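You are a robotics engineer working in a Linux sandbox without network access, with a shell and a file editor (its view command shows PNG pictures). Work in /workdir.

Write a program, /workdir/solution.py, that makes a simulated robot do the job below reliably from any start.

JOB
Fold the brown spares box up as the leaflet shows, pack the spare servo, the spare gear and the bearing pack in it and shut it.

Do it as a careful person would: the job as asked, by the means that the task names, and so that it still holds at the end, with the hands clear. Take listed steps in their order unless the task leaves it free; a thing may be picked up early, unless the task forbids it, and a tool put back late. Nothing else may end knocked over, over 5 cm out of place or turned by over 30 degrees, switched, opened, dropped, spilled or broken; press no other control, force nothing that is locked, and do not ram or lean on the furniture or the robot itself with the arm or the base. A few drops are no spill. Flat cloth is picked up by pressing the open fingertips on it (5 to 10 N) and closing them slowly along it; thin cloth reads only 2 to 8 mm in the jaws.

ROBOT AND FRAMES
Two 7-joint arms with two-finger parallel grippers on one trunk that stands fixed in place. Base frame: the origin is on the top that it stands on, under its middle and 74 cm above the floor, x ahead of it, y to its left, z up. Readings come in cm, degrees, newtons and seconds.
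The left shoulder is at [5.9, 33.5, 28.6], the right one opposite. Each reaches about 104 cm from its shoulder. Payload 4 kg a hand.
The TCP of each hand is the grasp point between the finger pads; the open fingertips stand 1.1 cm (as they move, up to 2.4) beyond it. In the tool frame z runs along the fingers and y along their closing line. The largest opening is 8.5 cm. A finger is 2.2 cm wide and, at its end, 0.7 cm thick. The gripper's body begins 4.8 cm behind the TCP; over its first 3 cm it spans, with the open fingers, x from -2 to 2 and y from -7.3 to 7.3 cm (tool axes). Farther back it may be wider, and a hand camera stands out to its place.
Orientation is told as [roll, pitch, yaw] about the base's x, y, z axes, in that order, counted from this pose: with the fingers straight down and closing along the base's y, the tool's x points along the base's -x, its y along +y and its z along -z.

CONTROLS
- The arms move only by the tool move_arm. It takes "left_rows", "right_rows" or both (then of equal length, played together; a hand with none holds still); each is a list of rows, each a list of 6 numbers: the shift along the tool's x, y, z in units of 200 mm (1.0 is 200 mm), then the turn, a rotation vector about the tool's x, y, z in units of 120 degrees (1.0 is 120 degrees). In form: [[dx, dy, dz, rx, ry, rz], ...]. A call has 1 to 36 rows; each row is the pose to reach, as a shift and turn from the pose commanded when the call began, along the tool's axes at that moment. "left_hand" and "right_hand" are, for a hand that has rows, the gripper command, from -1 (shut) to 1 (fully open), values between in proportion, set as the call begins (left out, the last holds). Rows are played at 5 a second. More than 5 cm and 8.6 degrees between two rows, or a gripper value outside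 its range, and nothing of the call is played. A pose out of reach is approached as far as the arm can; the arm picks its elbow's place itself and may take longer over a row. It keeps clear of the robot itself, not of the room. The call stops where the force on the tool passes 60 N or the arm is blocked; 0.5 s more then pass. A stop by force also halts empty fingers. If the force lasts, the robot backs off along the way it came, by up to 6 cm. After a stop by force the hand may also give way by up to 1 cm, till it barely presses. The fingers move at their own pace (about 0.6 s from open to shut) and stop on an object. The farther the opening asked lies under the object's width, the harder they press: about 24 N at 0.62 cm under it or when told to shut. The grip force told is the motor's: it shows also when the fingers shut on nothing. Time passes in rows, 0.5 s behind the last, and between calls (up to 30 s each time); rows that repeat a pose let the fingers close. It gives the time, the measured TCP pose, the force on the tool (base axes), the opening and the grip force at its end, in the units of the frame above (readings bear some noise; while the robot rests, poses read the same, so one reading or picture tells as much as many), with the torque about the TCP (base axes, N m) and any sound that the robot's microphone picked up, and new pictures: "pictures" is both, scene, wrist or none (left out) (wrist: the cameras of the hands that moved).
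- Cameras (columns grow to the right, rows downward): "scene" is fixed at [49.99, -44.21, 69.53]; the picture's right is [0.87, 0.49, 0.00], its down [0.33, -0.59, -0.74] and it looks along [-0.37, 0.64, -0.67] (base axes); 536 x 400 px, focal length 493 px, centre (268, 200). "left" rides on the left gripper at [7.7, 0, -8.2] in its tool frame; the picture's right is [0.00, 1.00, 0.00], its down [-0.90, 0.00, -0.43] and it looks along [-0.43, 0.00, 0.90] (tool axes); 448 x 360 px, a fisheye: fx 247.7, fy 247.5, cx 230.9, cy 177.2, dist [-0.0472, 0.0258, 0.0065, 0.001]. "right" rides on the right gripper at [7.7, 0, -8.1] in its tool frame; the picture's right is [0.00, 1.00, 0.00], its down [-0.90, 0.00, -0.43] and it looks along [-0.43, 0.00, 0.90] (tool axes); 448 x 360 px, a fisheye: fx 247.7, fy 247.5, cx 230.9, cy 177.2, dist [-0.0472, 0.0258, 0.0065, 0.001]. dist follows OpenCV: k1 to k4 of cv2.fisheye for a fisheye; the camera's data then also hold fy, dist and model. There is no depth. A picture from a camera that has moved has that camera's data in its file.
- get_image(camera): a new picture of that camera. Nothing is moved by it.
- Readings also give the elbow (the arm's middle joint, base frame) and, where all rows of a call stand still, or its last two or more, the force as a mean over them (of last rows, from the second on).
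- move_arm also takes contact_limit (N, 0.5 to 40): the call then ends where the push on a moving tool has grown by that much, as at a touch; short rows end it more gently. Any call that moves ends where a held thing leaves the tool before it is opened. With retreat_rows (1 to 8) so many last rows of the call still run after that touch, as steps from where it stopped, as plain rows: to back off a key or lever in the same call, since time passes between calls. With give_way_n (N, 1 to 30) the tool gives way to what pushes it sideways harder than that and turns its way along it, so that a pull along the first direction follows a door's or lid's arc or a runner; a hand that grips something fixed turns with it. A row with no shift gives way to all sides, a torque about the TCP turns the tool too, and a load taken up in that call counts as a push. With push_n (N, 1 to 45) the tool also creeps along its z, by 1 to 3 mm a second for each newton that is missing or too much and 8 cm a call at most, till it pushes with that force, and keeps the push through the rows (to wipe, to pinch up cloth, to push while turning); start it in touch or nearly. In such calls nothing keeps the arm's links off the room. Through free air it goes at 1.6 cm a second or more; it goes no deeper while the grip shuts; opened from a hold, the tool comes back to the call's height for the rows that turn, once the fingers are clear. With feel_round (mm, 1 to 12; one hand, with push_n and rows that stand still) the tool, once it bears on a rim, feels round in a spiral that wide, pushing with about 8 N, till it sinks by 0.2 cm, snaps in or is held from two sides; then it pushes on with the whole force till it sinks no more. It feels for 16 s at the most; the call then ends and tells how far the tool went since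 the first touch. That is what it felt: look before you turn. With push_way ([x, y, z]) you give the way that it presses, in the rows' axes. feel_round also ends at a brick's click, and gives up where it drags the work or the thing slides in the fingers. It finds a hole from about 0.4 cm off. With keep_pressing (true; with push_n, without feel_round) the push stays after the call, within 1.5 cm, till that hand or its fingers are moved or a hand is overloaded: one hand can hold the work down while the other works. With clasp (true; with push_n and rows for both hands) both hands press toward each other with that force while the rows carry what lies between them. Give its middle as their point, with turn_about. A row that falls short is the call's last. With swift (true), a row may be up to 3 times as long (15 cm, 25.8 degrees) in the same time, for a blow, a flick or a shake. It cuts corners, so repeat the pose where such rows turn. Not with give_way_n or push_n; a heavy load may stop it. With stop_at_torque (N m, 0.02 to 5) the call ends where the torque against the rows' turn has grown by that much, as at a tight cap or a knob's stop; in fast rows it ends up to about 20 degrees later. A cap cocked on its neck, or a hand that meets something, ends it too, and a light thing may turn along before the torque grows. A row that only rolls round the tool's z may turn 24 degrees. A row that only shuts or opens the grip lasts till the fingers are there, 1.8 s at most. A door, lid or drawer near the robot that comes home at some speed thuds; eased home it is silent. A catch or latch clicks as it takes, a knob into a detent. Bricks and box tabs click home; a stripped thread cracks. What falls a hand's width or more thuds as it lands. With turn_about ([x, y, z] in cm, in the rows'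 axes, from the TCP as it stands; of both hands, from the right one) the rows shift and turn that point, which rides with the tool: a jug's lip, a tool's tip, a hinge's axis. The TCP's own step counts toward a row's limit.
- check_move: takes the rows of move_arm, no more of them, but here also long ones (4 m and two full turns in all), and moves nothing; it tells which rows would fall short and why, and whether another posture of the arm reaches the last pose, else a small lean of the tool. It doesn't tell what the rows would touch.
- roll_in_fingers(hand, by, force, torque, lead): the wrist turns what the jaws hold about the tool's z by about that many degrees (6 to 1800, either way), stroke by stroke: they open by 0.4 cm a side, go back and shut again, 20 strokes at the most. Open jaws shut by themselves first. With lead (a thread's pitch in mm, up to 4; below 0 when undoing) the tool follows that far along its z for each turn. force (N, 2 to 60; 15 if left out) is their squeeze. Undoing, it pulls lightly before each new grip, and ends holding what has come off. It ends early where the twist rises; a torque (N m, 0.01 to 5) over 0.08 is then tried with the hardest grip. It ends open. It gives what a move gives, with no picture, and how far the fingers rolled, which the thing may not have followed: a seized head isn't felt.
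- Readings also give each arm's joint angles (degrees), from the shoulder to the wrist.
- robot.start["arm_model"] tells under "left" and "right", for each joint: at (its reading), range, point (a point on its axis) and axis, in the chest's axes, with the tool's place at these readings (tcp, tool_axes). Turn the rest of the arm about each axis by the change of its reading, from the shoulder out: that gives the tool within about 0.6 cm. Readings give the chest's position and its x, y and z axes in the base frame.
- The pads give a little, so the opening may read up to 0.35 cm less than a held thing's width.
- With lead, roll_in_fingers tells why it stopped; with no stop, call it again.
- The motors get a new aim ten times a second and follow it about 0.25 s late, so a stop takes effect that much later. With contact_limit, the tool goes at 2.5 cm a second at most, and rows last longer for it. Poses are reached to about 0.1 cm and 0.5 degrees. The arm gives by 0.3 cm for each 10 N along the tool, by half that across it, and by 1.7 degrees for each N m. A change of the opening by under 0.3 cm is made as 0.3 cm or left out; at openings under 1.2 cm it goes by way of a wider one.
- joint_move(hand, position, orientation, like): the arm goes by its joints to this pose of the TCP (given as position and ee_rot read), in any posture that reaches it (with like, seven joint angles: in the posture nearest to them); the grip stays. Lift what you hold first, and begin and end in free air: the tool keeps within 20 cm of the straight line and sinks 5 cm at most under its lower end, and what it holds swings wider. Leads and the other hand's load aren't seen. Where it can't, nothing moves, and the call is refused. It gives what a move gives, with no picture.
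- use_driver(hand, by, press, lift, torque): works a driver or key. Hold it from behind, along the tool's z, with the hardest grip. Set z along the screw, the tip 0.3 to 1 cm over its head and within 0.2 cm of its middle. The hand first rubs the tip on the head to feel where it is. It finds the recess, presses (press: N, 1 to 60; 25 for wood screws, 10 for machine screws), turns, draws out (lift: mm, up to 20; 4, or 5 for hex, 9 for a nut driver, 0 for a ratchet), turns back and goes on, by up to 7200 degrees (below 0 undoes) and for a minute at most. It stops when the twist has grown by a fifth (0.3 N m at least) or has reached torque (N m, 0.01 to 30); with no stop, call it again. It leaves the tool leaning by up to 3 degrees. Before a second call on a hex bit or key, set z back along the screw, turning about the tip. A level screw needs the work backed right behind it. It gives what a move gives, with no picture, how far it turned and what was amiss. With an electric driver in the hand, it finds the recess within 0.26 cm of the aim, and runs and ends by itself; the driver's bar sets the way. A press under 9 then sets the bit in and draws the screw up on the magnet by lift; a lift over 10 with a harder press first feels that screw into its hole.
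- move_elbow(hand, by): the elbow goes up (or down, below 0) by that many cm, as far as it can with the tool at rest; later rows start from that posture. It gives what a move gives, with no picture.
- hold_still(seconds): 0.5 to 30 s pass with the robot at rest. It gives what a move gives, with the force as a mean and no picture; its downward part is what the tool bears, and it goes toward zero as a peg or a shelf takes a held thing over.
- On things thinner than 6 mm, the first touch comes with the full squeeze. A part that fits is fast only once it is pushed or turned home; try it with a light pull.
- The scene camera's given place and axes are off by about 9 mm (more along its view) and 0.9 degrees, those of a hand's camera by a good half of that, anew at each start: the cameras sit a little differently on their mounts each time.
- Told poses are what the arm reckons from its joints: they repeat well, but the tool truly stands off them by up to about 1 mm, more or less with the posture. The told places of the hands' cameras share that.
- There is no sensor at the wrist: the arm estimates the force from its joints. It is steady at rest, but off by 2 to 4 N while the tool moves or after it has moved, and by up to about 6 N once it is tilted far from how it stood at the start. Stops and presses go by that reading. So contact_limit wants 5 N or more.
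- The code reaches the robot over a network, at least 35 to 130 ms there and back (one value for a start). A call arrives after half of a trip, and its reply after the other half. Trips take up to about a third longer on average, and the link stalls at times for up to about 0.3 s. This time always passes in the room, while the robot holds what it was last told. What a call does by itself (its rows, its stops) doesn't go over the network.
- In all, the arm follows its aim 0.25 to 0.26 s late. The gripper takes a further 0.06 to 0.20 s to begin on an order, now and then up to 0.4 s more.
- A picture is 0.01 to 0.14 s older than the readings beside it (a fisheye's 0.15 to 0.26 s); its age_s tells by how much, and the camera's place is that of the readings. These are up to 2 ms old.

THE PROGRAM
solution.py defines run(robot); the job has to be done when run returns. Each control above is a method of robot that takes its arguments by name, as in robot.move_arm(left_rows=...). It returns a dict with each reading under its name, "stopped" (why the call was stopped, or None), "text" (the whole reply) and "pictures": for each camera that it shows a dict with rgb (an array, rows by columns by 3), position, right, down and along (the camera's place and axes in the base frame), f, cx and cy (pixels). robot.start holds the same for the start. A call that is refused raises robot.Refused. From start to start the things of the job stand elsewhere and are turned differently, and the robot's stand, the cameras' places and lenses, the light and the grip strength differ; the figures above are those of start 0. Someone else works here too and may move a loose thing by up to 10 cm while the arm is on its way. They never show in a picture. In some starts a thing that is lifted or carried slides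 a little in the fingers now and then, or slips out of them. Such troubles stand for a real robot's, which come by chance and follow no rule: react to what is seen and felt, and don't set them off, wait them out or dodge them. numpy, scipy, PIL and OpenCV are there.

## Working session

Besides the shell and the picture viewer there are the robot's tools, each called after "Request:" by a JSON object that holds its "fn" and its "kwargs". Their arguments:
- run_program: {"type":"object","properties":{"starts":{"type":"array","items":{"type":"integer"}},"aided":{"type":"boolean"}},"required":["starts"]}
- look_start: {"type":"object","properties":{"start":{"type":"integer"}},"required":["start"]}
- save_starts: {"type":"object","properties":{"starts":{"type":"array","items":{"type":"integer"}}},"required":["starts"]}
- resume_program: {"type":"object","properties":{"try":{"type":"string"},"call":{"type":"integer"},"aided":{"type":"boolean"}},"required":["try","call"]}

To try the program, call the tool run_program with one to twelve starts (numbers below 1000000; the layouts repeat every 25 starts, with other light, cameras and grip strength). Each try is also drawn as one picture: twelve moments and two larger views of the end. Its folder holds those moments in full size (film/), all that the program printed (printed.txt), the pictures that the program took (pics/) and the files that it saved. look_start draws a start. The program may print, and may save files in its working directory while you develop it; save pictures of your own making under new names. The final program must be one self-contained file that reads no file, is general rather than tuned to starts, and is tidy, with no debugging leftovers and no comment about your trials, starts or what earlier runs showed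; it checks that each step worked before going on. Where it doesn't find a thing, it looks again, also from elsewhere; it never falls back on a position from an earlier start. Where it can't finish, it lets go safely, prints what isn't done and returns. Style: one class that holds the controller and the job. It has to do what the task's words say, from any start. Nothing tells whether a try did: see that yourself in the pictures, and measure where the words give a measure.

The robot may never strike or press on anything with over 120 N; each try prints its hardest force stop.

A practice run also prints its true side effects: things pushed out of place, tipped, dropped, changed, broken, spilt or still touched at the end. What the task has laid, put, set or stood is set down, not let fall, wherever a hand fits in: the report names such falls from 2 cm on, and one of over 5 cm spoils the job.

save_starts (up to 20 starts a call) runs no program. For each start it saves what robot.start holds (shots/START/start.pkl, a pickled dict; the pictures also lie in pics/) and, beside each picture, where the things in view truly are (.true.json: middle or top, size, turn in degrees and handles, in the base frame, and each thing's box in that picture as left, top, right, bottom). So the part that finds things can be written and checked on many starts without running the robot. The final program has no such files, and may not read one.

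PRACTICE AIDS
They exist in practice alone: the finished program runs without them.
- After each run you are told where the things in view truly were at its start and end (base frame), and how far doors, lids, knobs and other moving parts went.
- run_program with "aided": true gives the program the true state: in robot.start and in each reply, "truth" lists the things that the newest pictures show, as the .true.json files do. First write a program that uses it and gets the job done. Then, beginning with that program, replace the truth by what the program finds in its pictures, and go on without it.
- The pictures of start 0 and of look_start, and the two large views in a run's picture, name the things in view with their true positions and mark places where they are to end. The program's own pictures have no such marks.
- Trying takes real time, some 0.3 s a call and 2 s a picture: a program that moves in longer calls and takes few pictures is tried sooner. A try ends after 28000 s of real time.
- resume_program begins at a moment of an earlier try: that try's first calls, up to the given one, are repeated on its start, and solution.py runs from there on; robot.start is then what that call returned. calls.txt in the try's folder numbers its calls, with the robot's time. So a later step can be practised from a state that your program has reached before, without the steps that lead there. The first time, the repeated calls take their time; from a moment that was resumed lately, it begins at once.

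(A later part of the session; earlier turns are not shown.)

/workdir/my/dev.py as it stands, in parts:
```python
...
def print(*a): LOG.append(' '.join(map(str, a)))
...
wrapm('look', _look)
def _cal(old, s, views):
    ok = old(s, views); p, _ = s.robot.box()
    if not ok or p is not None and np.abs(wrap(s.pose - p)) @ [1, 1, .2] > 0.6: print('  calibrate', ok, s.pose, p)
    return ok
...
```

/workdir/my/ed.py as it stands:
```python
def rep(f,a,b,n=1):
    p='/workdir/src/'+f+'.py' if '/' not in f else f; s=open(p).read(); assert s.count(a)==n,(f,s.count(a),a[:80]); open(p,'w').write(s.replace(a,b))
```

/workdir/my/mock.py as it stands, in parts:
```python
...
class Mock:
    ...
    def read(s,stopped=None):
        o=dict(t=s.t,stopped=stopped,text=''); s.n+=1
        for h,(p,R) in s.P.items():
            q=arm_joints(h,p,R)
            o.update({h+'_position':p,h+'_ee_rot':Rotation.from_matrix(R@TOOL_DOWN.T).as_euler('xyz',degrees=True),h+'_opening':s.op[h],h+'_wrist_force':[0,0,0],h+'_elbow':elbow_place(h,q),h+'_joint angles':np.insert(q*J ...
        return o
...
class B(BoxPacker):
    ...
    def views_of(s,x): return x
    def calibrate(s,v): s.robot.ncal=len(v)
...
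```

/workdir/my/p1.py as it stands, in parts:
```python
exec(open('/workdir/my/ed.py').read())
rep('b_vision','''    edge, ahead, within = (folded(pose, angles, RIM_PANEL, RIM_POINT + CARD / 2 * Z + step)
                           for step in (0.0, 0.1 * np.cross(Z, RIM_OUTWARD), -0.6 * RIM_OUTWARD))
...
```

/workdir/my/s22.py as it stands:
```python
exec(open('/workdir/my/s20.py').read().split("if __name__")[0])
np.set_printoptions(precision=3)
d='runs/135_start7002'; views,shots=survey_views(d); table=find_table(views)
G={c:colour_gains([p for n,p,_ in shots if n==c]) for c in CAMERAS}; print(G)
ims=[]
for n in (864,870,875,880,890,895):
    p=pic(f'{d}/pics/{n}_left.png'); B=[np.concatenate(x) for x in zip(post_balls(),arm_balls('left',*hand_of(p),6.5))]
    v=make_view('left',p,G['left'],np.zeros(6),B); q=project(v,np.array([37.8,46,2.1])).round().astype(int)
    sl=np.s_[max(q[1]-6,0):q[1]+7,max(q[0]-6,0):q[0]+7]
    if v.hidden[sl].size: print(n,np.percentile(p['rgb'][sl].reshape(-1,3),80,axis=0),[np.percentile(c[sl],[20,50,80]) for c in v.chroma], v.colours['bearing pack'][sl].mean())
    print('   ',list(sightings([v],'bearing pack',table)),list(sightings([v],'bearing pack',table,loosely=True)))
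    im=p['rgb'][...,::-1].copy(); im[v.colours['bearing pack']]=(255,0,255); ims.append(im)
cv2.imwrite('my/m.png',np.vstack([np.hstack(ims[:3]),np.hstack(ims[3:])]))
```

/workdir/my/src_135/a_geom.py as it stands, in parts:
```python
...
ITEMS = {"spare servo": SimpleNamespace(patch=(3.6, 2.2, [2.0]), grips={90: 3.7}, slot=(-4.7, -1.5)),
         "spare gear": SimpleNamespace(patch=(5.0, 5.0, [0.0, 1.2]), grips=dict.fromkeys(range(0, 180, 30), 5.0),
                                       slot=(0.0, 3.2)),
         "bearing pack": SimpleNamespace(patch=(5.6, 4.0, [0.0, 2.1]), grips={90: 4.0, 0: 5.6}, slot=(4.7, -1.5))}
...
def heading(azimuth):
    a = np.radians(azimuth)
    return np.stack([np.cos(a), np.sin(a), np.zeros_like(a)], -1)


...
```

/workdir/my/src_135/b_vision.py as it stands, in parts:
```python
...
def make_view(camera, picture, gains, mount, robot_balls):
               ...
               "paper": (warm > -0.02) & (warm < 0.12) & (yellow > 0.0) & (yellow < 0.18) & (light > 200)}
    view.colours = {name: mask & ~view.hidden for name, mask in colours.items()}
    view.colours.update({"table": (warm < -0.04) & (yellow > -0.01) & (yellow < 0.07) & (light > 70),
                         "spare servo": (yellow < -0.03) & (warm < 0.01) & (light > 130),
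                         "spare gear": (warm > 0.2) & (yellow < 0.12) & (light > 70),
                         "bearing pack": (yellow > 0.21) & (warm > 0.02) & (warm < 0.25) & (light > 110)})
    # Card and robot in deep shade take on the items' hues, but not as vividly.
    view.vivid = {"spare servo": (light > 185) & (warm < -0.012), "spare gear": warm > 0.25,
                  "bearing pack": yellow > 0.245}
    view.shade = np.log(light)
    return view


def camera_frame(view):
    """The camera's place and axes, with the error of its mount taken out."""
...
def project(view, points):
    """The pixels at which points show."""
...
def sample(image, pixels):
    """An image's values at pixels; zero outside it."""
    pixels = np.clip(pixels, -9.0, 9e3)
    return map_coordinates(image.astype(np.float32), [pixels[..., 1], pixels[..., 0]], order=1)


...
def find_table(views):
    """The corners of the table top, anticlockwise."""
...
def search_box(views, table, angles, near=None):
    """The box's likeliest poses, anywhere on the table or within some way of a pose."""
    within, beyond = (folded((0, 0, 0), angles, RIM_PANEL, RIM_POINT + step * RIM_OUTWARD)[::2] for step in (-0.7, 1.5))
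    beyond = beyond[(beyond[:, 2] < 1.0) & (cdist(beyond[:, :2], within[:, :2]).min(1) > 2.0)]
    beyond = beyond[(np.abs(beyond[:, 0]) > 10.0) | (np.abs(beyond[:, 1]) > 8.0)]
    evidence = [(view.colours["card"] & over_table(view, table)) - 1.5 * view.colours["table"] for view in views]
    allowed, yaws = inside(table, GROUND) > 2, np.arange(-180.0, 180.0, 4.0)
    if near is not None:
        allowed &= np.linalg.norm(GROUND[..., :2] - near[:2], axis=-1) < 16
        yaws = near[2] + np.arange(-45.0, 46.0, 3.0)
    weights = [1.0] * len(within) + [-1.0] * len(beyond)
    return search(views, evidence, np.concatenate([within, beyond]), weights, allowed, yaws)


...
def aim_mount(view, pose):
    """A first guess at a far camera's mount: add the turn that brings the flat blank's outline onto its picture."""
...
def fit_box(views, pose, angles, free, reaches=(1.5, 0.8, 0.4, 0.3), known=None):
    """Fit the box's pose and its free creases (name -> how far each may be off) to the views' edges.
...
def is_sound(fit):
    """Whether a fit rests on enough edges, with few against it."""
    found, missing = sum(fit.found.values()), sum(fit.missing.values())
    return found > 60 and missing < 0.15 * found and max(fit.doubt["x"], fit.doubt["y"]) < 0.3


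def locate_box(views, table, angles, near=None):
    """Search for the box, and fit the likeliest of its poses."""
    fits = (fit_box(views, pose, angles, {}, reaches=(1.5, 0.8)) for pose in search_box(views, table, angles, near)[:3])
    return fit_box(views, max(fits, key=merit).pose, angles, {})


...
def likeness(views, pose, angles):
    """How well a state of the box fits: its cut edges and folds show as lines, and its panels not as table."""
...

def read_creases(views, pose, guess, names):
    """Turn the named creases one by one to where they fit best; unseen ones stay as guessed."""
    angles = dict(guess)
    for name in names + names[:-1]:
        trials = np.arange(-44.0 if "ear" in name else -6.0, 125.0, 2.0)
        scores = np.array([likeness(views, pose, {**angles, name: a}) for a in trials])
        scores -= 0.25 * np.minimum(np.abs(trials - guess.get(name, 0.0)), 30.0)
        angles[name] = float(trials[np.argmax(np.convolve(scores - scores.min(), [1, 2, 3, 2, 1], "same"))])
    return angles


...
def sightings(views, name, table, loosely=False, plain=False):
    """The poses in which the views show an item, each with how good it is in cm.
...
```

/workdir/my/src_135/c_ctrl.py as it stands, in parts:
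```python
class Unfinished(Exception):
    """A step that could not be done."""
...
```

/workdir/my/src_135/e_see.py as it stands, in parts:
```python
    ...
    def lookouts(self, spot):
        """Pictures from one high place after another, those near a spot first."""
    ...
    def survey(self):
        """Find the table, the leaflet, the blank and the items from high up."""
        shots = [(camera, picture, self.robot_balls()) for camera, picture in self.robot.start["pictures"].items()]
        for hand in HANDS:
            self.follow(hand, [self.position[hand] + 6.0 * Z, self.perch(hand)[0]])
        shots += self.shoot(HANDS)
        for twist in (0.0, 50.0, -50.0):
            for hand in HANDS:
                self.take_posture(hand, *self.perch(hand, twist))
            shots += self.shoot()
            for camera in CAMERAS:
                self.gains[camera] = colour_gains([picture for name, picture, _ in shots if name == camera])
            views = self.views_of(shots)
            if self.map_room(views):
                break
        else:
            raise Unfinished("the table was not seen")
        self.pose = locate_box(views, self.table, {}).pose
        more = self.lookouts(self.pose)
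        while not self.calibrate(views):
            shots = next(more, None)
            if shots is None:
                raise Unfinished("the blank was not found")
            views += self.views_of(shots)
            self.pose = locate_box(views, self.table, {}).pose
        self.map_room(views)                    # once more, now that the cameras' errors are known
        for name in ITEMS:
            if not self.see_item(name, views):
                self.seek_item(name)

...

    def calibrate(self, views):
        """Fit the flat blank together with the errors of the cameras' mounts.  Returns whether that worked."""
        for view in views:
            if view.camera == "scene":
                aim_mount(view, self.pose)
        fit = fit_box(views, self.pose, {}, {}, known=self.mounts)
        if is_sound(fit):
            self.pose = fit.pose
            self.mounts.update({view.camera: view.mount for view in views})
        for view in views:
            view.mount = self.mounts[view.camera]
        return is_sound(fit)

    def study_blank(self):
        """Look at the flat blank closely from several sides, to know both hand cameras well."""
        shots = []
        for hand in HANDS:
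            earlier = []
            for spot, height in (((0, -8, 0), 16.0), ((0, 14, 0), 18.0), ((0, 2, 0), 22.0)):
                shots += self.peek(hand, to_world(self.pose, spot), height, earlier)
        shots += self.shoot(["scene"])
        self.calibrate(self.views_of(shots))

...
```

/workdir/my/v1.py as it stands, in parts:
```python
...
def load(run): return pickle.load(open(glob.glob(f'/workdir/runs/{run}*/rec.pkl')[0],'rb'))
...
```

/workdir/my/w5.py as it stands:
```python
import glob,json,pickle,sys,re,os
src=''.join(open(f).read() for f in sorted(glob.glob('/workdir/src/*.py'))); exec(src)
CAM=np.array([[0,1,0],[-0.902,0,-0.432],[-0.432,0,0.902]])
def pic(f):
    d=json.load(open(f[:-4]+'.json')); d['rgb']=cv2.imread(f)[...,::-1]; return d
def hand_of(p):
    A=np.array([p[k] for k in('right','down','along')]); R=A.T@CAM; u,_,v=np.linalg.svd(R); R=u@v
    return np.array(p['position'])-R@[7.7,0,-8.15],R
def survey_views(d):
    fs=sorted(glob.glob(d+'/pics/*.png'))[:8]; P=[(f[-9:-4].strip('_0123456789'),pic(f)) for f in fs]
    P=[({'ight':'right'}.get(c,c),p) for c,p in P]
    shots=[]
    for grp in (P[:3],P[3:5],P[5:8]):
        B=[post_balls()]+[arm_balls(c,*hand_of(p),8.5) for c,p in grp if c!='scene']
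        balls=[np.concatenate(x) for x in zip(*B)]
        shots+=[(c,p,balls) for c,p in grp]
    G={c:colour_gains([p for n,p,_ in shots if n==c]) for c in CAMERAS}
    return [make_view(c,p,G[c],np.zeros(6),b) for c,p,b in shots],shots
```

View /workdir/my/m.png

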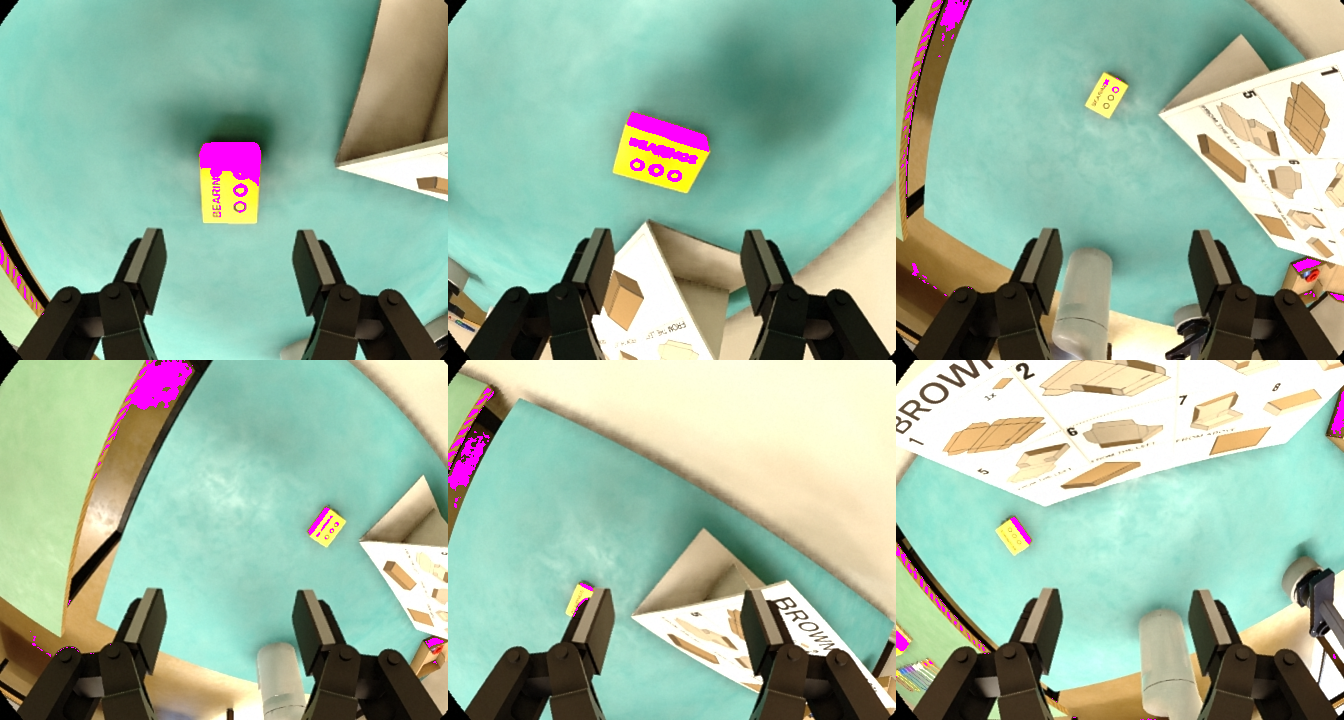

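```bash
cd /workdir && sleep 420; cat my/o1.txt my/o2.txt
```

```text
131
0 ((0.3), 622, 949, 0, 0.16, 727, True_) ((50.2), 230, 338, 121, 0.61, -653, False_) ((4.4), -377, -388, 280, 0.85, -2138, False_)
2 ((0.2), 383, 807, 0, 0.13, 397, True_) ((49.6), 151, 373, 90, 0.59, -446, False_) ((36.8), -65, -7, 90, 0.6, -1415, False_)
4 ((0.1), 98, 756, 0, 0.17, 893, True_) ((51.8), 29, 355, 65, 0.48, -837, True_) ((48.7), 41, 16, 89, 0.77, -1257, False_)
6 ((0.4), 354, 678, 0, 0.15, 456, True_) ((51.6), 189, 218, 77, 0.54, -689, False_) ((47.0), -403, -398, 276, 0.73, -1871, False_)
8 ((0.2), 369, 1117, 0, 0.15, 736, True_) ((46.9), -84, 92, 244, 0.65, -1227, False_) ((7.7), -633, -357, 328, 0.88, -2093, False_)
10 ((0.1), 23, 695, 0, 0.14, 395, True_) ((50.8), -166, -156, 235, 0.51, -1350, False_) ((3.3), -614, -517, 347, 0.75, -1780, False_)
12 ((0.2), -66, 912, 0, 0.17, 633, True_) ((50.3), -43, 176, 146, 0.7, -936, False_) ((6.1), -606, -596, 390, 0.83, -2193, False_)
14 ((0.5), 643, 928, 0, 0.17, 508, True_) ((52.5), 203, 320, 98, 0.73, -788, False_) ((5.5), -715, -531, 369, 0.83, -2293, False_)
16 ((0.2), 367, 966, 0, 0.18, 559, True_) ((52.8), 101, 325, 112, 0.67, -864, False_) ((6.3), -526, -579, 369, 0.91, -2185, False_)
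18 ((0.2), 327, 870, 0, 0.17, 541, True_) ((50.9), -105, 313, 118, 0.67, -626, False_) ((39.1), -124, -131, 127, 0.29, -1750, False_)
22 ((0.1), 706, 1063, 0, 0.16, 683, True_) ((50.9), 303, 468, 88, 0.65, -693, True_) ((5.0), -403, -303, 251, 0.77, -2092, False_)
25 ((0.2), 477, 858, 0, 0.17, 598, True_) ((50.1), 248, 416, 77, 0.61, -626, True_) ((5.1), -366, -281, 226, 0.81, -1965, False_)
33 ((0.3), 914, 1099, 0, 0.21, 481, True_) ((48.9), 413, 421, 128, 0.69, -856, False_) ((4.3), -312, -290, 294, 0.93, -2092, False_)
39 ((0.4), 709, 1037, 0, 0.14, 311, True_) ((53.3), -108, 194, 174, 0.66, -1422, False_) ((5.0), -818, -762, 499, 0.87, -2898, False_)
42 ((0.2), 163, 721, 0, 0.17, 749, True_) ((52.7), 108, 368, 33, 0.51, -953, True_) ((7.2), -53, -54, 99, 0.83, -1603, False_)
44 ((0.2), 473, 746, 0, 0.17, 509, True_) ((48.5), 178, 252, 104, 0.63, -591, False_) ((5.8), -346, -293, 228, 0.98, -1574, False_)
46 ((0.4), 144, 620, 0, 0.16, 658, True_) ((52.9), 81, 451, 11, 0.48, -568, True_) ((6.6), 46, -73, 94, 0.82, -1548, False_)
48 ((0.2), 718, 874, 0, 0.13, 532, True_) ((50.8), 125, 253, 132, 0.68, -811, False_) ((53.2), -95, -107, 118, 0.33, -1643, False_)
201 ((0.2), 584, 836, 2, 0.2, 406, True_) ((51.0), 116, 243, 136, 0.61, -886, False_) ((33.6), -259, -245, 181, 0.32, -2234, False_)
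205 ((0.1), 349, 948, 0, 0.17, 535, True_) ((50.9), 135, 323, 108, 0.64, -816, False_) ((6.1), -783, -718, 459, 0.79, -2694, False_)
208 ((0.2), 136, 1169, 0, 0.16, 520, True_) ((48.8), -233, 500, 115, 0.65, -923, False_) ((5.3), -502, -305, 284, 0.91, -3010, False_)
211 ((0.5), 74, 651, 12, 0.16, 419, True_) ((49.7), -69, 151, 106, 0.63, -711, False_) ((46.5), -415, -331, 248, 0.67, -1419, False_)
216 ((0.1), 234, 1013, 0, 0.19, 490, True_) ((52.5), -7, 357, 88, 0.67, -836, False_) ((4.5), -817, -693, 445, 0.83, -2784, False_)
220 ((0.4), 660, 750, 0, 0.21, 358, True_) ((48.7), 194, 231, 126, 0.61, -756, False_) ((45.3), -151, -167, 109, 0.55, -1847, False_)
300 ((0.2), 694, 904, 0, 0.15, 562, True_) ((50.4), 306, 401, 105, 0.65, -606, False_) ((5.4), -282, -294, 249, 0.77, -1828, False_)
302 ((0.2), 218, 820, 0, 0.13, 438, True_) ((50.3), 126, 187, 96, 0.48, -863, False_) ((49.8), -231, -201, 236, 0.69, -1364, False_)
305 ((0.3), 451, 898, 1, 0.18, 555, True_) ((50.9), 224, 292, 118, 0.62, -725, False_) ((36.7), -148, -149, 176, 0.6, -2149, False_)
310 ((0.3), 309, 767, 0, 0.13, 303, True_) ((48.6), -118, 182, 135, 0.64, -862, False_) ((47.4), -415, -370, 303, 0.78, -1720, False_)
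316 ((0.2), 951, 1009, 0, 0.18, 543, True_) ((52.9), 376, 364, 100, 0.65, -858, False_) ((4.5), -371, -342, 267, 0.87, -1987, False_)
320 ((0.2), 456, 673, 0, 0.16, 276, True_) ((49.0), 130, 253, 100, 0.7, -746, False_) ((42.6), -107, -116, 95, 0.36, -1557, False_)
404 ((0.4), 422, 663, 0, 0.19, 733, True_) ((52.6), 379, 381, 38, 0.57, -842, True_) ((5.7), -363, -358, 253, 0.99, -2365, False_)
408 ((0.2), 1074, 1108, 0, 0.19, 518, True_) ((49.0), 437, 397, 118, 0.66, -954, False_) ((4.9), -441, -378, 290, 0.94, -2364, False_)
411 ((0.3), 690, 777, 0, 0.12, 505, True_) ((49.6), 216, 188, 126, 0.6, -766, False_) ((47.5), -435, -469, 290, 0.76, -1805, False_)
413 ((0.1), 469, 880, 0, 0.19, 665, True_) ((48.1), 114, 365, 88, 0.6, -573, False_) ((5.0), -590, -409, 305, 0.87, -1855, False_)
417 ((0.4), 504, 713, 0, 0.17, 636, True_) ((53.6), 351, 489, 23, 0.41, -687, True_) ((7.4), 57, 45, 53, 0.71, -1424, False_)
421 ((0.3), 593, 611, 0, 0.16, 594, True_) ((52.8), 383, 405, 20, 0.46, -517, True_) ((5.3), -304, -246, 209, 0.82, -1712, False_)
4406 ((0.5), 452, 700, 0, 0.19, 478, True_) ((50.2), 213, 281, 78, 0.64, -566, False_) ((49.0), -170, -182, 172, 0.73, -1200, False_)
5026 ((0.4), 547, 773, 0, 0.16, 526, True_) ((50.7), 157, 270, 115, 0.7, -684, False_) ((31.7), -240, -248, 159, 0.59, -1757, False_)
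5081 ((0.2), 466, 609, 2, 0.18, 263, True_) ((50.7), 175, 224, 68, 0.66, -569, False_) ((48.4), -318, -220, 182, 0.76, -1216, False_)
5136 ((0.2), 412, 825, 0, 0.13, 461, True_) ((49.6), 122, 208, 129, 0.59, -855, False_) ((43.8), -398, -296, 214, 0.57, -1720, False_)
5191 ((0.2), 749, 1017, 0, 0.15, 395, True_) ((53.0), 450, 434, 80, 0.7, -856, True_) ((5.2), -349, -283, 241, 0.81, -1940, False_)
5245 ((0.2), 796, 803, 0, 0.15, 417, True_) ((48.8), 312, 248, 128, 0.59, -722, False_) ((44.7), -143, -131, 102, 0.44, -1420, False_)
5298 ((0.2), 759, 881, 2, 0.14, 492, True_) ((50.5), 236, 221, 121, 0.66, -883, False_) ((52.1), -205, -174, 120, 0.43, -1555, False_)
6001 ((0.4), -34, 820, 0, 0.16, 390, True_) ((51.7), -109, 198, 109, 0.66, -883, False_) ((5.0), -546, -504, 337, 0.89, -2026, False_)
6003 ((0.1), 830, 900, 0, 0.17, 589, True_) ((49.5), 322, 285, 134, 0.69, -619, False_) ((49.7), -34, 6, 107, 0.82, -1263, False_)
6005 ((0.2), 688, 918, 0, 0.15, 545, True_) ((51.7), 334, 326, 93, 0.7, -744, False_) ((4.8), -820, -857, 511, 0.86, -2887, False_)
6007 ((0.1), 279, 847, 0, 0.16, 576, True_) ((49.3), 2, 323, 103, 0.55, -632, False_) ((6.2), -532, -513, 332, 0.89, -2180, False_)
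6009 ((0.2), 370, 985, 0, 0.17, 890, True_) ((53.3), 202, 495, 62, 0.59, -959, True_) ((4.8), -114, -119, 162, 0.95, -1820, False_)
6011 ((49.7), 77, 196, 122, 0.62, -887, False_) ((0.3), 382, 764, 0, 0.13, 460, True_) ((44.5), -371, -266, 192, 0.55, -1699, False_)
6013 ((0.3), 479, 825, 0, 0.17, 674, True_) ((48.1), 162, 285, 102, 0.6, -546, False_) ((4.5), -575, -468, 318, 0.81, -1739, False_)
131
1 ((0.2), 881, 876, 0, 0.18, 557, True_) ((50.9), 403, 433, 64, 0.67, -700, True_) ((5.8), -665, -635, 416, 0.94, -2080, False_)
3 ((0.2), 471, 936, 0, 0.15, 530, True_) ((49.8), 68, 255, 144, 0.65, -795, False_) ((46.7), -88, -100, 139, 0.83, -1838, False_)
5 ((0.1), 797, 897, 0, 0.17, 476, True_) ((51.1), 313, 363, 99, 0.7, -695, False_) ((36.0), -191, -154, 177, 0.48, -2127, False_)
7 ((0.3), 716, 848, 0, 0.16, 693, True_) ((49.6), 375, 362, 91, 0.66, -532, False_) ((7.4), -643, -636, 389, 1.0, -2382, False_)
9 ((0.3), 331, 916, 0, 0.16, 742, True_) ((53.0), 85, 405, 66, 0.43, -1159, True_) ((7.0), -136, -149, 147, 0.89, -1975, False_)
11 ((49.5), 108, 252, 123, 0.61, -744, False_) ((0.2), 676, 816, 0, 0.13, 447, True_) ((59.8), -178, -184, 93, 0.0, -1413, False_)
13 ((0.2), 646, 883, 0, 0.21, 556, True_) ((47.9), 291, 242, 120, 0.68, -797, False_) ((6.4), -505, -541, 348, 0.78, -2253, False_)
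15 ((0.2), 681, 786, 0, 0.19, 666, True_) ((52.1), 259, 334, 87, 0.72, -458, False_) ((6.6), -210, -273, 230, 0.9, -1411, False_)
17 ((0.2), 476, 775, 0, 0.18, 793, True_) ((52.7), 380, 442, 32, 0.54, -894, True_) ((6.4), -546, -504, 359, 0.76, -2234, False_)
19 ((0.4), 372, 861, 0, 0.15, 603, True_) ((48.0), 135, 344, 97, 0.61, -639, False_) ((4.5), -565, -411, 298, 0.92, -1889, False_)
23 ((0.1), 866, 904, 0, 0.14, 534, True_) ((50.7), 318, 259, 123, 0.62, -803, False_) ((5.5), -507, -522, 326, 0.63, -1929, False_)
27 ((0.2), 679, 816, 0, 0.14, 464, True_) ((49.3), 393, 362, 95, 0.66, -547, False_) ((36.2), -58, -46, 67, 0.11, -1237, False_)
36 ((0.2), 551, 740, 0, 0.14, 397, True_) ((49.5), 25, 84, 123, 0.73, -942, False_) ((46.5), -355, -320, 260, 0.76, -1607, False_)
40 ((0.2), 455, 746, 0, 0.17, 571, True_) ((52.4), 304, 354, 67, 0.63, -437, True_) ((5.8), 4, -13, 95, 0.8, -1089, False_)
43 ((0.3), 807, 903, 0, 0.17, 507, True_) ((51.0), 317, 356, 116, 0.7, -696, False_) ((21.8), -342, -271, 227, 0.44, -2011, False_)
45 ((0.3), 500, 743, 0, 0.16, 264, True_) ((49.0), 280, 320, 99, 0.63, -717, False_) ((36.8), -237, -213, 158, 0.34, -1998, False_)
47 ((0.0), 824, 1042, 0, 0.16, 679, True_) ((51.1), 392, 377, 109, 0.66, -836, False_) ((5.5), -371, -313, 274, 0.81, -2177, False_)
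49 ((0.1), 851, 1010, 0, 0.19, 767, True_) ((49.2), 356, 418, 106, 0.68, -654, False_) ((7.6), -304, -229, 250, 0.69, -1692, False_)
202 ((0.1), 568, 815, 0, 0.15, 546, True_) ((49.3), 99, 325, 104, 0.66, -519, False_) ((37.1), -64, -29, 66, 0.46, -1305, False_)
206 ((0.4), 331, 563, 0, 0.19, 356, True_) ((50.3), 167, 233, 65, 0.62, -558, False_) ((46.1), -259, -298, 208, 0.79, -1357, False_)
210 ((0.3), 68, 555, 0, 0.12, 126, True_) ((48.2), -97, 200, 86, 0.76, -586, False_) ((47.2), -211, -217, 139, 0.64, -1619, False_)
214 ((0.4), 912, 978, 0, 0.16, 633, True_) ((52.6), 321, 280, 143, 0.67, -936, False_) ((5.7), -362, -314, 261, 1.0, -2199, False_)
218 ((0.3), 401, 758, 0, 0.15, 365, True_) ((50.8), -36, 306, 103, 0.7, -670, False_) ((5.6), -605, -616, 391, 0.7, -2177, False_)
223 ((49.7), -47, 180, 129, 0.64, -946, False_) ((0.3), 38, 875, 0, 0.14, 351, True_) ((44.6), -266, -205, 134, 0.25, -2155, False_)
301 ((0.1), 116, 773, 0, 0.19, 439, True_) ((51.1), -169, 226, 132, 0.66, -731, False_) ((35.8), -286, -261, 174, 0.27, -2140, False_)
303 ((0.2), 677, 878, 0, 0.16, 594, True_) ((49.7), 285, 307, 123, 0.6, -628, False_) ((50.1), -20, -25, 116, 0.89, -1353, False_)
306 ((0.2), 336, 679, 0, 0.16, 510, True_) ((50.8), 113, 268, 69, 0.57, -555, False_) ((49.8), -292, -273, 210, 0.74, -1418, False_)
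314 ((0.2), 372, 980, 0, 0.14, 543, True_) ((53.0), 22, 338, 117, 0.71, -973, False_) ((5.7), -511, -516, 357, 0.91, -2424, False_)
318 ((0.2), 489, 706, 0, 0.19, 382, True_) ((51.0), 213, 346, 65, 0.63, -433, True_) ((36.2), -126, -125, 99, 0.52, -1258, False_)
322 ((0.1), 624, 1099, 0, 0.21, 563, True_) ((51.0), 261, 400, 121, 0.67, -840, False_) ((4.6), -431, -374, 281, 0.86, -2368, False_)
407 ((0.2), 393, 818, 0, 0.15, 679, True_) ((49.3), 113, 306, 94, 0.58, -570, False_) ((5.8), -711, -625, 373, 0.97, -2129, False_)
409 ((0.1), 472, 862, 0, 0.16, 763, True_) ((52.7), 329, 364, 57, 0.61, -1033, True_) ((7.3), -77, -140, 143, 0.92, -1914, False_)
412 ((0.2), 241, 1012, 0, 0.17, 731, True_) ((51.0), -147, 470, 88, 0.6, -552, True_) ((7.5), -717, -314, 300, 0.9, -1866, False_)
415 ((0.1), 489, 742, 0, 0.16, 596, True_) ((52.2), 329, 421, 35, 0.59, -413, True_) ((9.7), -191, -204, 172, 0.76, -1789, False_)
419 ((0.3), 398, 844, 0, 0.11, 507, True_) ((47.5), 156, 344, 95, 0.61, -705, False_) ((6.1), -519, -455, 311, 1.01, -2023, False_)
423 ((0.2), 642, 928, 0, 0.14, 542, True_) ((50.8), 159, 152, 167, 0.7, -999, False_) ((53.1), -201, -217, 137, 0.52, -1562, False_)
5000 ((0.1), 419, 880, 0, 0.2, 687, True_) ((50.2), -23, 331, 106, 0.68, -699, False_) ((5.4), -464, -316, 258, 1.0, -1881, False_)
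5053 ((0.3), 422, 923, 0, 0.16, 606, True_) ((49.2), 87, 317, 127, 0.68, -635, False_) ((49.6), -67, -91, 141, 0.8, -1459, False_)
5109 ((0.1), 596, 908, 0, 0.16, 815, True_) ((53.3), 303, 455, 43, 0.73, -864, True_) ((48.1), -618, -663, 436, 0.86, -2805, False_)
5164 ((0.2), 698, 915, 0, 0.15, 498, True_) ((52.8), 174, 301, 119, 0.64, -810, False_) ((4.7), -676, -642, 416, 0.89, -2461, False_)
5218 ((0.1), 29, 886, 0, 0.17, 358, True_) ((50.9), -107, 318, 123, 0.68, -837, False_) ((36.8), -190, -169, 164, 0.59, -1613, False_)
5274 ((0.2), 642, 1092, 0, 0.17, 540, True_) ((49.1), 96, 238, 182, 0.67, -1154, False_) ((5.2), -545, -533, 366, 1.01, -2651, False_)
6000 ((0.1), 484, 955, 0, 0.17, 763, True_) ((49.6), 33, 278, 137, 0.6, -758, False_) ((5.3), -481, -407, 302, 0.78, -1971, False_)
6002 ((0.2), 538, 833, 0, 0.13, 502, True_) ((49.6), 224, 347, 96, 0.7, -531, False_) ((35.9), -80, -45, 108, 0.72, -1375, False_)
6004 ((0.3), 5, 646, 0, 0.18, 675, True_) ((53.3), 46, 454, 12, 0.52, -704, True_) ((7.8), 51, 71, 41, 0.81, -1091, False_)
6006 ((0.4), 359, 654, 0, 0.13, 405, True_) ((50.7), 213, 303, 64, 0.69, -543, True_) ((47.2), -355, -317, 237, 0.83, -1781, False_)
6008 ((0.2), 993, 1091, 0, 0.18, 789, True_) ((48.9), 304, 308, 157, 0.69, -911, False_) ((5.9), -590, -604, 397, 0.8, -2516, False_)
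6010 ((0.3), -14, 750, 0, 0.13, 364, True_) ((49.0), -238, 102, 148, 0.7, -950, False_) ((54.4), -272, -251, 195, 0.37, -1980, False_)
6012 ((0.2), 457, 994, 0, 0.24, 428, True_) ((51.1), -65, 289, 124, 0.62, -1005, False_) ((7.3), -748, -650, 428, 0.87, -2736, False_)
6014 ((0.3), 462, 972, 0, 0.16, 677, True_) ((53.0), -8, 260, 149, 0.72, -943, False_) ((4.3), -717, -714, 461, 0.88, -2582, False_)
6016 ((0.3), 726, 964, 0, 0.16, 598, True_) ((52.7), 259, 316, 114, 0.66, -790, False_) ((6.4), -402, -513, 360, 1.0, -2179, False_)
```

```bash
cd /workdir && cat my/o1.txt my/o2.txt | wc -l; cat my/ed.py; python - <<'F'
exec(open('/workdir/my/ed.py').read())
rep('e_see','''        self.pose = locate_box(views, self.table, {}).pose
        more = self.lookouts(self.pose)
        while not self.calibrate(views):
            shots = next(more, None)
            if shots is None:
                raise Unfinished("the blank was not found")
            views += self.views_of(shots)
            self.pose = locate_box(views, self.table, {}).pose
''','''        poses = search_box(views, self.table, {})
        self.pose, more = poses[0], self.lookouts(poses[0])
        while not self.calibrate(views, poses):
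            shots = next(more, None)
            if shots is None:
                raise Unfinished("the blank was not found")
            views += self.views_of(shots)
            poses = search_box(views, self.table, {})
''')
rep('e_see','''    def calibrate(self, views):
        """Fit the flat blank together with the errors of the cameras' mounts.  Returns whether that worked."""
        for view in views:
            if view.camera == "scene":
                aim_mount(view, self.pose)
        fit = fit_box(views, self.pose, {}, {}, known=self.mounts)
        if is_sound(fit):
            self.pose = fit.pose
            self.mounts.update({view.camera: view.mount for view in views})
''','''    def calibrate(self, views, poses):
        """Find the flat blank's pose together with the errors of the cameras' mounts.  Returns whether that worked.

        The blank looks much alike end for end, so each of some rough poses is fitted in full before one is chosen.
        """
        fit = max((fit_blank(views, pose, self.mounts) for pose in poses), key=lambda fit: fit.likeness)
        if is_sound(fit):
            self.pose = fit.pose
            self.mounts.update(fit.mounts)
''')
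rep('e_see','self.calibrate(self.views_of(shots))','self.calibrate(self.views_of(shots), [self.pose])')
rep('b_vision','''    """The box's likeliest poses, anywhere on the table or within some way of a pose."""''','''    """The box's three likeliest poses, anywhere on the table or within some way of a pose."""''')
rep('b_vision','np.concatenate([within, beyond]), weights, allowed, yaws)','np.concatenate([within, beyond]), weights, allowed, yaws)[:3]')
rep('b_vision','''def locate_box(views, table, angles, near=None):
    """Search for the box, and fit the likeliest of its poses."""
    fits = (fit_box(views, pose, angles, {}, reaches=(1.5, 0.8)) for pose in search_box(views, table, angles, near)[:3])
''','''def locate_box(views, table, angles, near):
    """Search for the box within some way of a pose, and fit the likeliest of its poses."""
    fits = (fit_box(views, pose, angles, {}, reaches=(1.5, 0.8)) for pose in search_box(views, table, angles, near))
''')
rep('b_vision','''def read_creases(views''','''def fit_blank(views, pose, mounts):
    """Fit the flat blank from a rough pose, and with it the cameras' mounts from what is known of them."""
    for view in views:
        view.mount = mounts[view.camera]
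    pose = fit_box(views, pose, {}, {}, reaches=(1.5, 0.8)).pose
    for view in views:
        if view.camera == "scene":
            aim_mount(view, pose)
    fit = fit_box(views, pose, {}, {}, known=mounts)
    fit.mounts, fit.likeness = {view.camera: view.mount for view in views}, likeness(views, fit.pose, {})
    return fit


def read_creases(views''')
F
sed -i 's/def _cal(old, s, views):/def _cal(old, s, views, poses):/; s/ok = old(s, views); p, _/ok = old(s, views, poses); p, _/' my/dev.py; grep -n "calibrate\|locate_box" my/mock.py src/*.py
cat > my/s23.py <<'F'
import glob,cv2,numpy as np,random,pickle
fs=[f for f in glob.glob('runs/*/pics/*.png') if int(f[5:8])>=95]; random.seed(1); random.shuffle(fs); print(len(fs))
out=[]
for f in fs[:14000]:
    im=cv2.imread(f); b,g,r=np.moveaxis(im.astype(np.float32),-1,0); L=r+g+b+20; y=(g-b)/L; w=(r-g)/L
    m=((r>245)&(w<0.03)&(y>0.12)).astype(np.uint8)
    if m.sum()<25: continue
    m=cv2.morphologyEx(m,cv2.MORPH_OPEN,np.ones((2,2),np.uint8))
    n,lab,st,c=cv2.connectedComponentsWithStats(m)
    for k in range(1,n):
        if st[k,4]>=25:
            x,yy=c[k].astype(int); s=max(24,int(max(st[k,2:4])*0.8)); crop=cv2.getRectSubPix(im,(2*s,2*s),(float(x),float(yy)))
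            out.append((float(np.median(y[lab==k])),float(np.median(w[lab==k])),int(st[k,4]),f,cv2.resize(crop,(80,80))))
pickle.dump(out,open('my/glare.pkl','wb')); print(len(out))
F
time python my/s23.py
```

```text
112
def rep(f,a,b,n=1):
    p='/workdir/src/'+f+'.py' if '/' not in f else f; s=open(p).read(); assert s.count(a)==n,(f,s.count(a),a[:80]); open(p,'w').write(s.replace(a,b))
my/mock.py:36:    def calibrate(s,v): s.robot.ncal=len(v)
src/b_vision.py:342:def locate_box(views, table, angles, near):
src/b_vision.py:408:        pose = near if table is None else locate_box(views, table, guess, near).pose
src/e_see.py:65:        while not self.calibrate(views, poses):
src/e_see.py:85:    def calibrate(self, views, poses):
src/e_see.py:106:        self.calibrate(self.views_of(shots), [self.pose])
17633
321
real	3m1.176s
user	1m42.145s
sys	0m9.994s
```

```bash
cd /workdir && sed -i 's/def calibrate(s,v):/def calibrate(s,v,poses):/' my/mock.py && python - <<'F'
import pickle,cv2,numpy as np
o=sorted(pickle.load(open('my/glare.pkl','rb')),key=lambda t:t[0])
idx=np.linspace(0,len(o)-1,126).astype(int); ims=[]
for i in idx:
    im=np.zeros((94,80,3),np.uint8); im[14:]=o[i][4]; cv2.putText(im,f'{o[i][0]:.3f} {o[i][1]:.2f}',(0,11),0,0.38,(255,255,255),1); ims.append(im)
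cv2.imwrite('my/m.png',np.vstack([np.hstack(ims[i:i+18]) for i in range(0,126,18)]))
F
```

```text
(no output)
```

View /workdir/my/m.png

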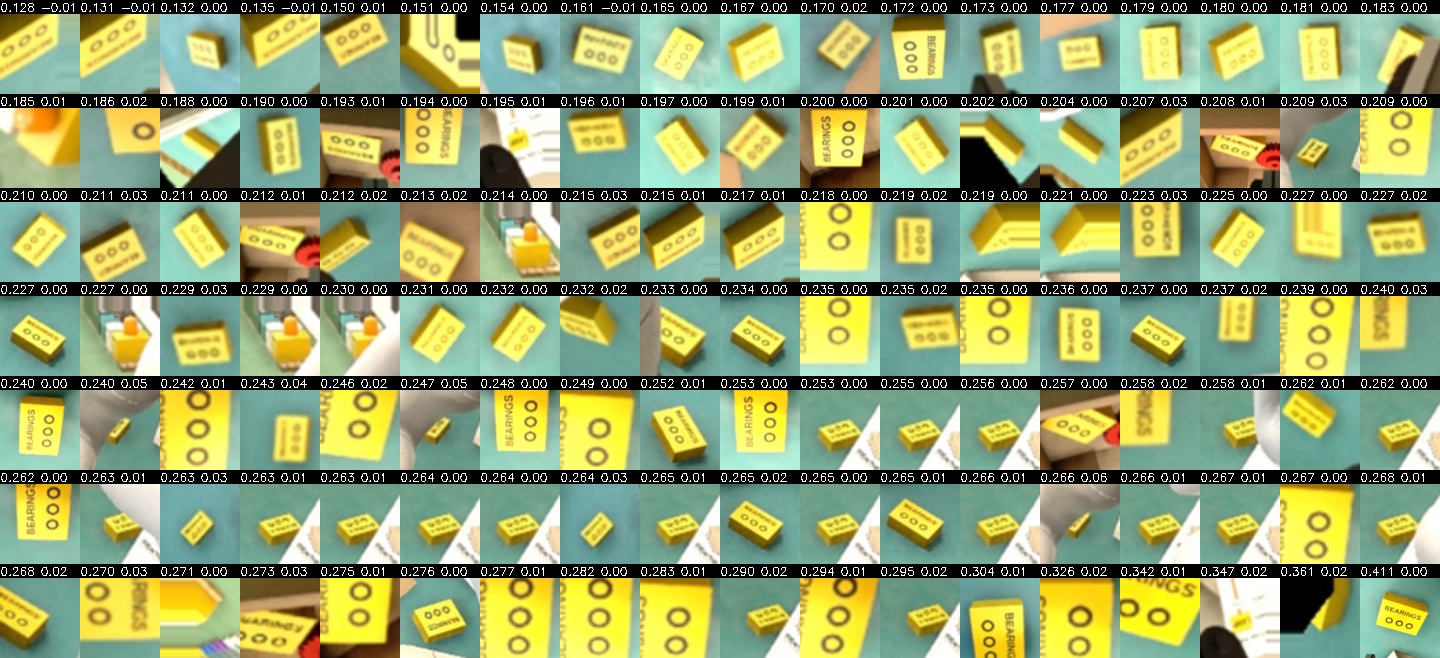

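```bash
cd /workdir && python - <<'F'
exec(open('/workdir/my/ed.py').read())
rep('b_vision','''                  "bearing pack": yellow > 0.245}
''','''                  "bearing pack": yellow > 0.245}
    # In glare the pack's red and green are both cut off at the top, which leaves a pale lemon.
    lemon = (light > 480) & (warm > -0.035) & (yellow > 0.12 + np.maximum(warm, 0.0))
    view.colours["bearing pack"] |= lemon
    view.vivid["bearing pack"] |= lemon
''')
F
python my/s22.py | grep -v "^8"; cat > my/s24.py <<'F'
exec(open('/workdir/my/s20.py').read().split("if __name__")[0])
IT={}
for s in range(25):
    for f in glob.glob(f'shots/{s}/pics/*.true.json'):
        for t in json.load(open(f))['things']:
            if t['name'] in ITEMS: IT[s,t['name']]=np.array([*t['centre'][:2],t['yaw']])
seen={}
for d in sorted(glob.glob('runs/*_start*')):
    fs=[os.path.basename(f)[4:-4] for f in sorted(glob.glob(d+'/pics/*.png'))[:8]]
    first=open(d+'/calls.txt').read(200).split('\n')[:6] if os.path.exists(d+'/calls.txt') else []
    if fs==['left','right','scene','left','right','left','right','scene'] and len(first)>5 and 'joint_move' in first[5] and first[0].startswith('1 '):
        seen.setdefault(int(d.split('start')[1]),d)
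part=int(sys.argv[1]); out=[]
for s,d in sorted(seen.items())[part::2]:
    views,shots=survey_views(d); table=find_table(views)
    for v,(c,p,b) in zip(views,shots):
        for name in ITEMS:
            if (s%25,name) not in IT: continue
            t=IT[s%25,name]; P=np.array([t[0],t[1],1.5]); found=list(sightings([v],name,table))
            ring=project(v,P+4*heading(np.arange(0,360,45.)))
            vis=(ring>3).all() and (ring<v.size-4).all() and sample(v.hidden,ring).max()<0.1 and np.linalg.norm(P-v.position)<2.4*(v.position[2]-1) and (P-v.position)@v.axes[2]>5
            good=[q for q,_ in found if np.linalg.norm(q[:2]-t[:2])<6]
            for q,doubt in found:
                if np.linalg.norm(q[:2]-t[:2])>=6: 
                    u=project(v,np.array([q[0],q[1],1.])); out.append(('false',name,s,c,cv2.resize(cv2.getRectSubPix(p['rgb'][...,::-1].copy(),(64,64),tuple(map(float,u))),(96,96))))
            if vis:
                u=project(v,P); out.append(('ok' if good else 'miss',name,s,c,cv2.resize(cv2.getRectSubPix(p['rgb'][...,::-1].copy(),(64,64),tuple(map(float,u))),(96,96))))
pickle.dump(out,open(f'my/it{part}.pkl','wb'))
F
(OMP_NUM_THREADS=1 python my/s24.py 0 &  OMP_NUM_THREADS=1 python my/s24.py 1; wait); python - <<'F'
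import pickle,cv2,numpy as np,collections
o=pickle.load(open('/workdir/my/it0.pkl','rb'))+pickle.load(open('/workdir/my/it1.pkl','rb'))
print(sorted(collections.Counter((a,n,c=='scene') for a,n,s,c,_ in o).items()))
bad=[t for t in o if t[0]=='false']+sorted([t for t in o if t[0]=='miss' and t[3]!='scene'],key=lambda t:t[1]); ims=[]
for a,n,s,c,cr in bad[:128]:
    im=np.zeros((110,96,3),np.uint8); im[14:]=cr; cv2.putText(im,f'{a[0]} {n[6:9]} {s}',(0,11),0,0.38,(255,255,255),1); ims.append(im)
while len(ims)%16: ims.append(ims[0]*0)
cv2.imwrite('/workdir/my/m.png',np.vstack([np.hstack(ims[i:i+16]) for i in range(0,len(ims),16)]))
F
```

```text
{'left': array([0.977, 1.   , 1.001]), 'right': array([0.972, 1.   , 1.032]), 'scene': array([0.979, 1.   , 1.008])}
    [(array([37.206, 46.087, -0.413]), np.float64(0.08691108561779931))] [(array([37.206, 46.087, -0.413]), np.float64(0.08691108561779931))]
    [(array([37.877, 45.35 , -1.3  ]), np.float64(0.09573023416799425))] [(array([37.877, 45.35 , -1.3  ]), np.float64(0.09573023416799425))]
    [(array([37.448, 45.957, -0.468]), np.float64(0.18849581460666265))] [(array([37.448, 45.957, -0.468]), np.float64(0.18849581460666265))]
    [(array([37.169, 45.506, -0.262]), np.float64(0.2301731725285927))] [(array([37.169, 45.506, -0.262]), np.float64(0.2301731725285927))]
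    [] []
    [(array([37.733, 46.859, -0.748]), np.float64(0.2394946898469682))] [(array([37.733, 46.859, -0.748]), np.float64(0.2394946898469682))]
[(('false', 'bearing pack', True), 2), (('false', 'spare gear', True), 2), (('false', 'spare servo', True), 3), (('miss', 'bearing pack', False), 4), (('miss', 'bearing pack', True), 6), (('miss', 'spare gear', False), 12), (('miss', 'spare gear', True), 5), (('miss', 'spare servo', False), 33), (('miss', 'spare servo', True), 3), (('ok', 'bearing pack', False), 217), (('ok', 'bearing pack', True), 101), (('ok', 'spare gear', False), 241), (('ok', 'spare gear', True), 141), (('ok', 'spare servo', False), 358), (('ok', 'spare servo', True), 153)]
```

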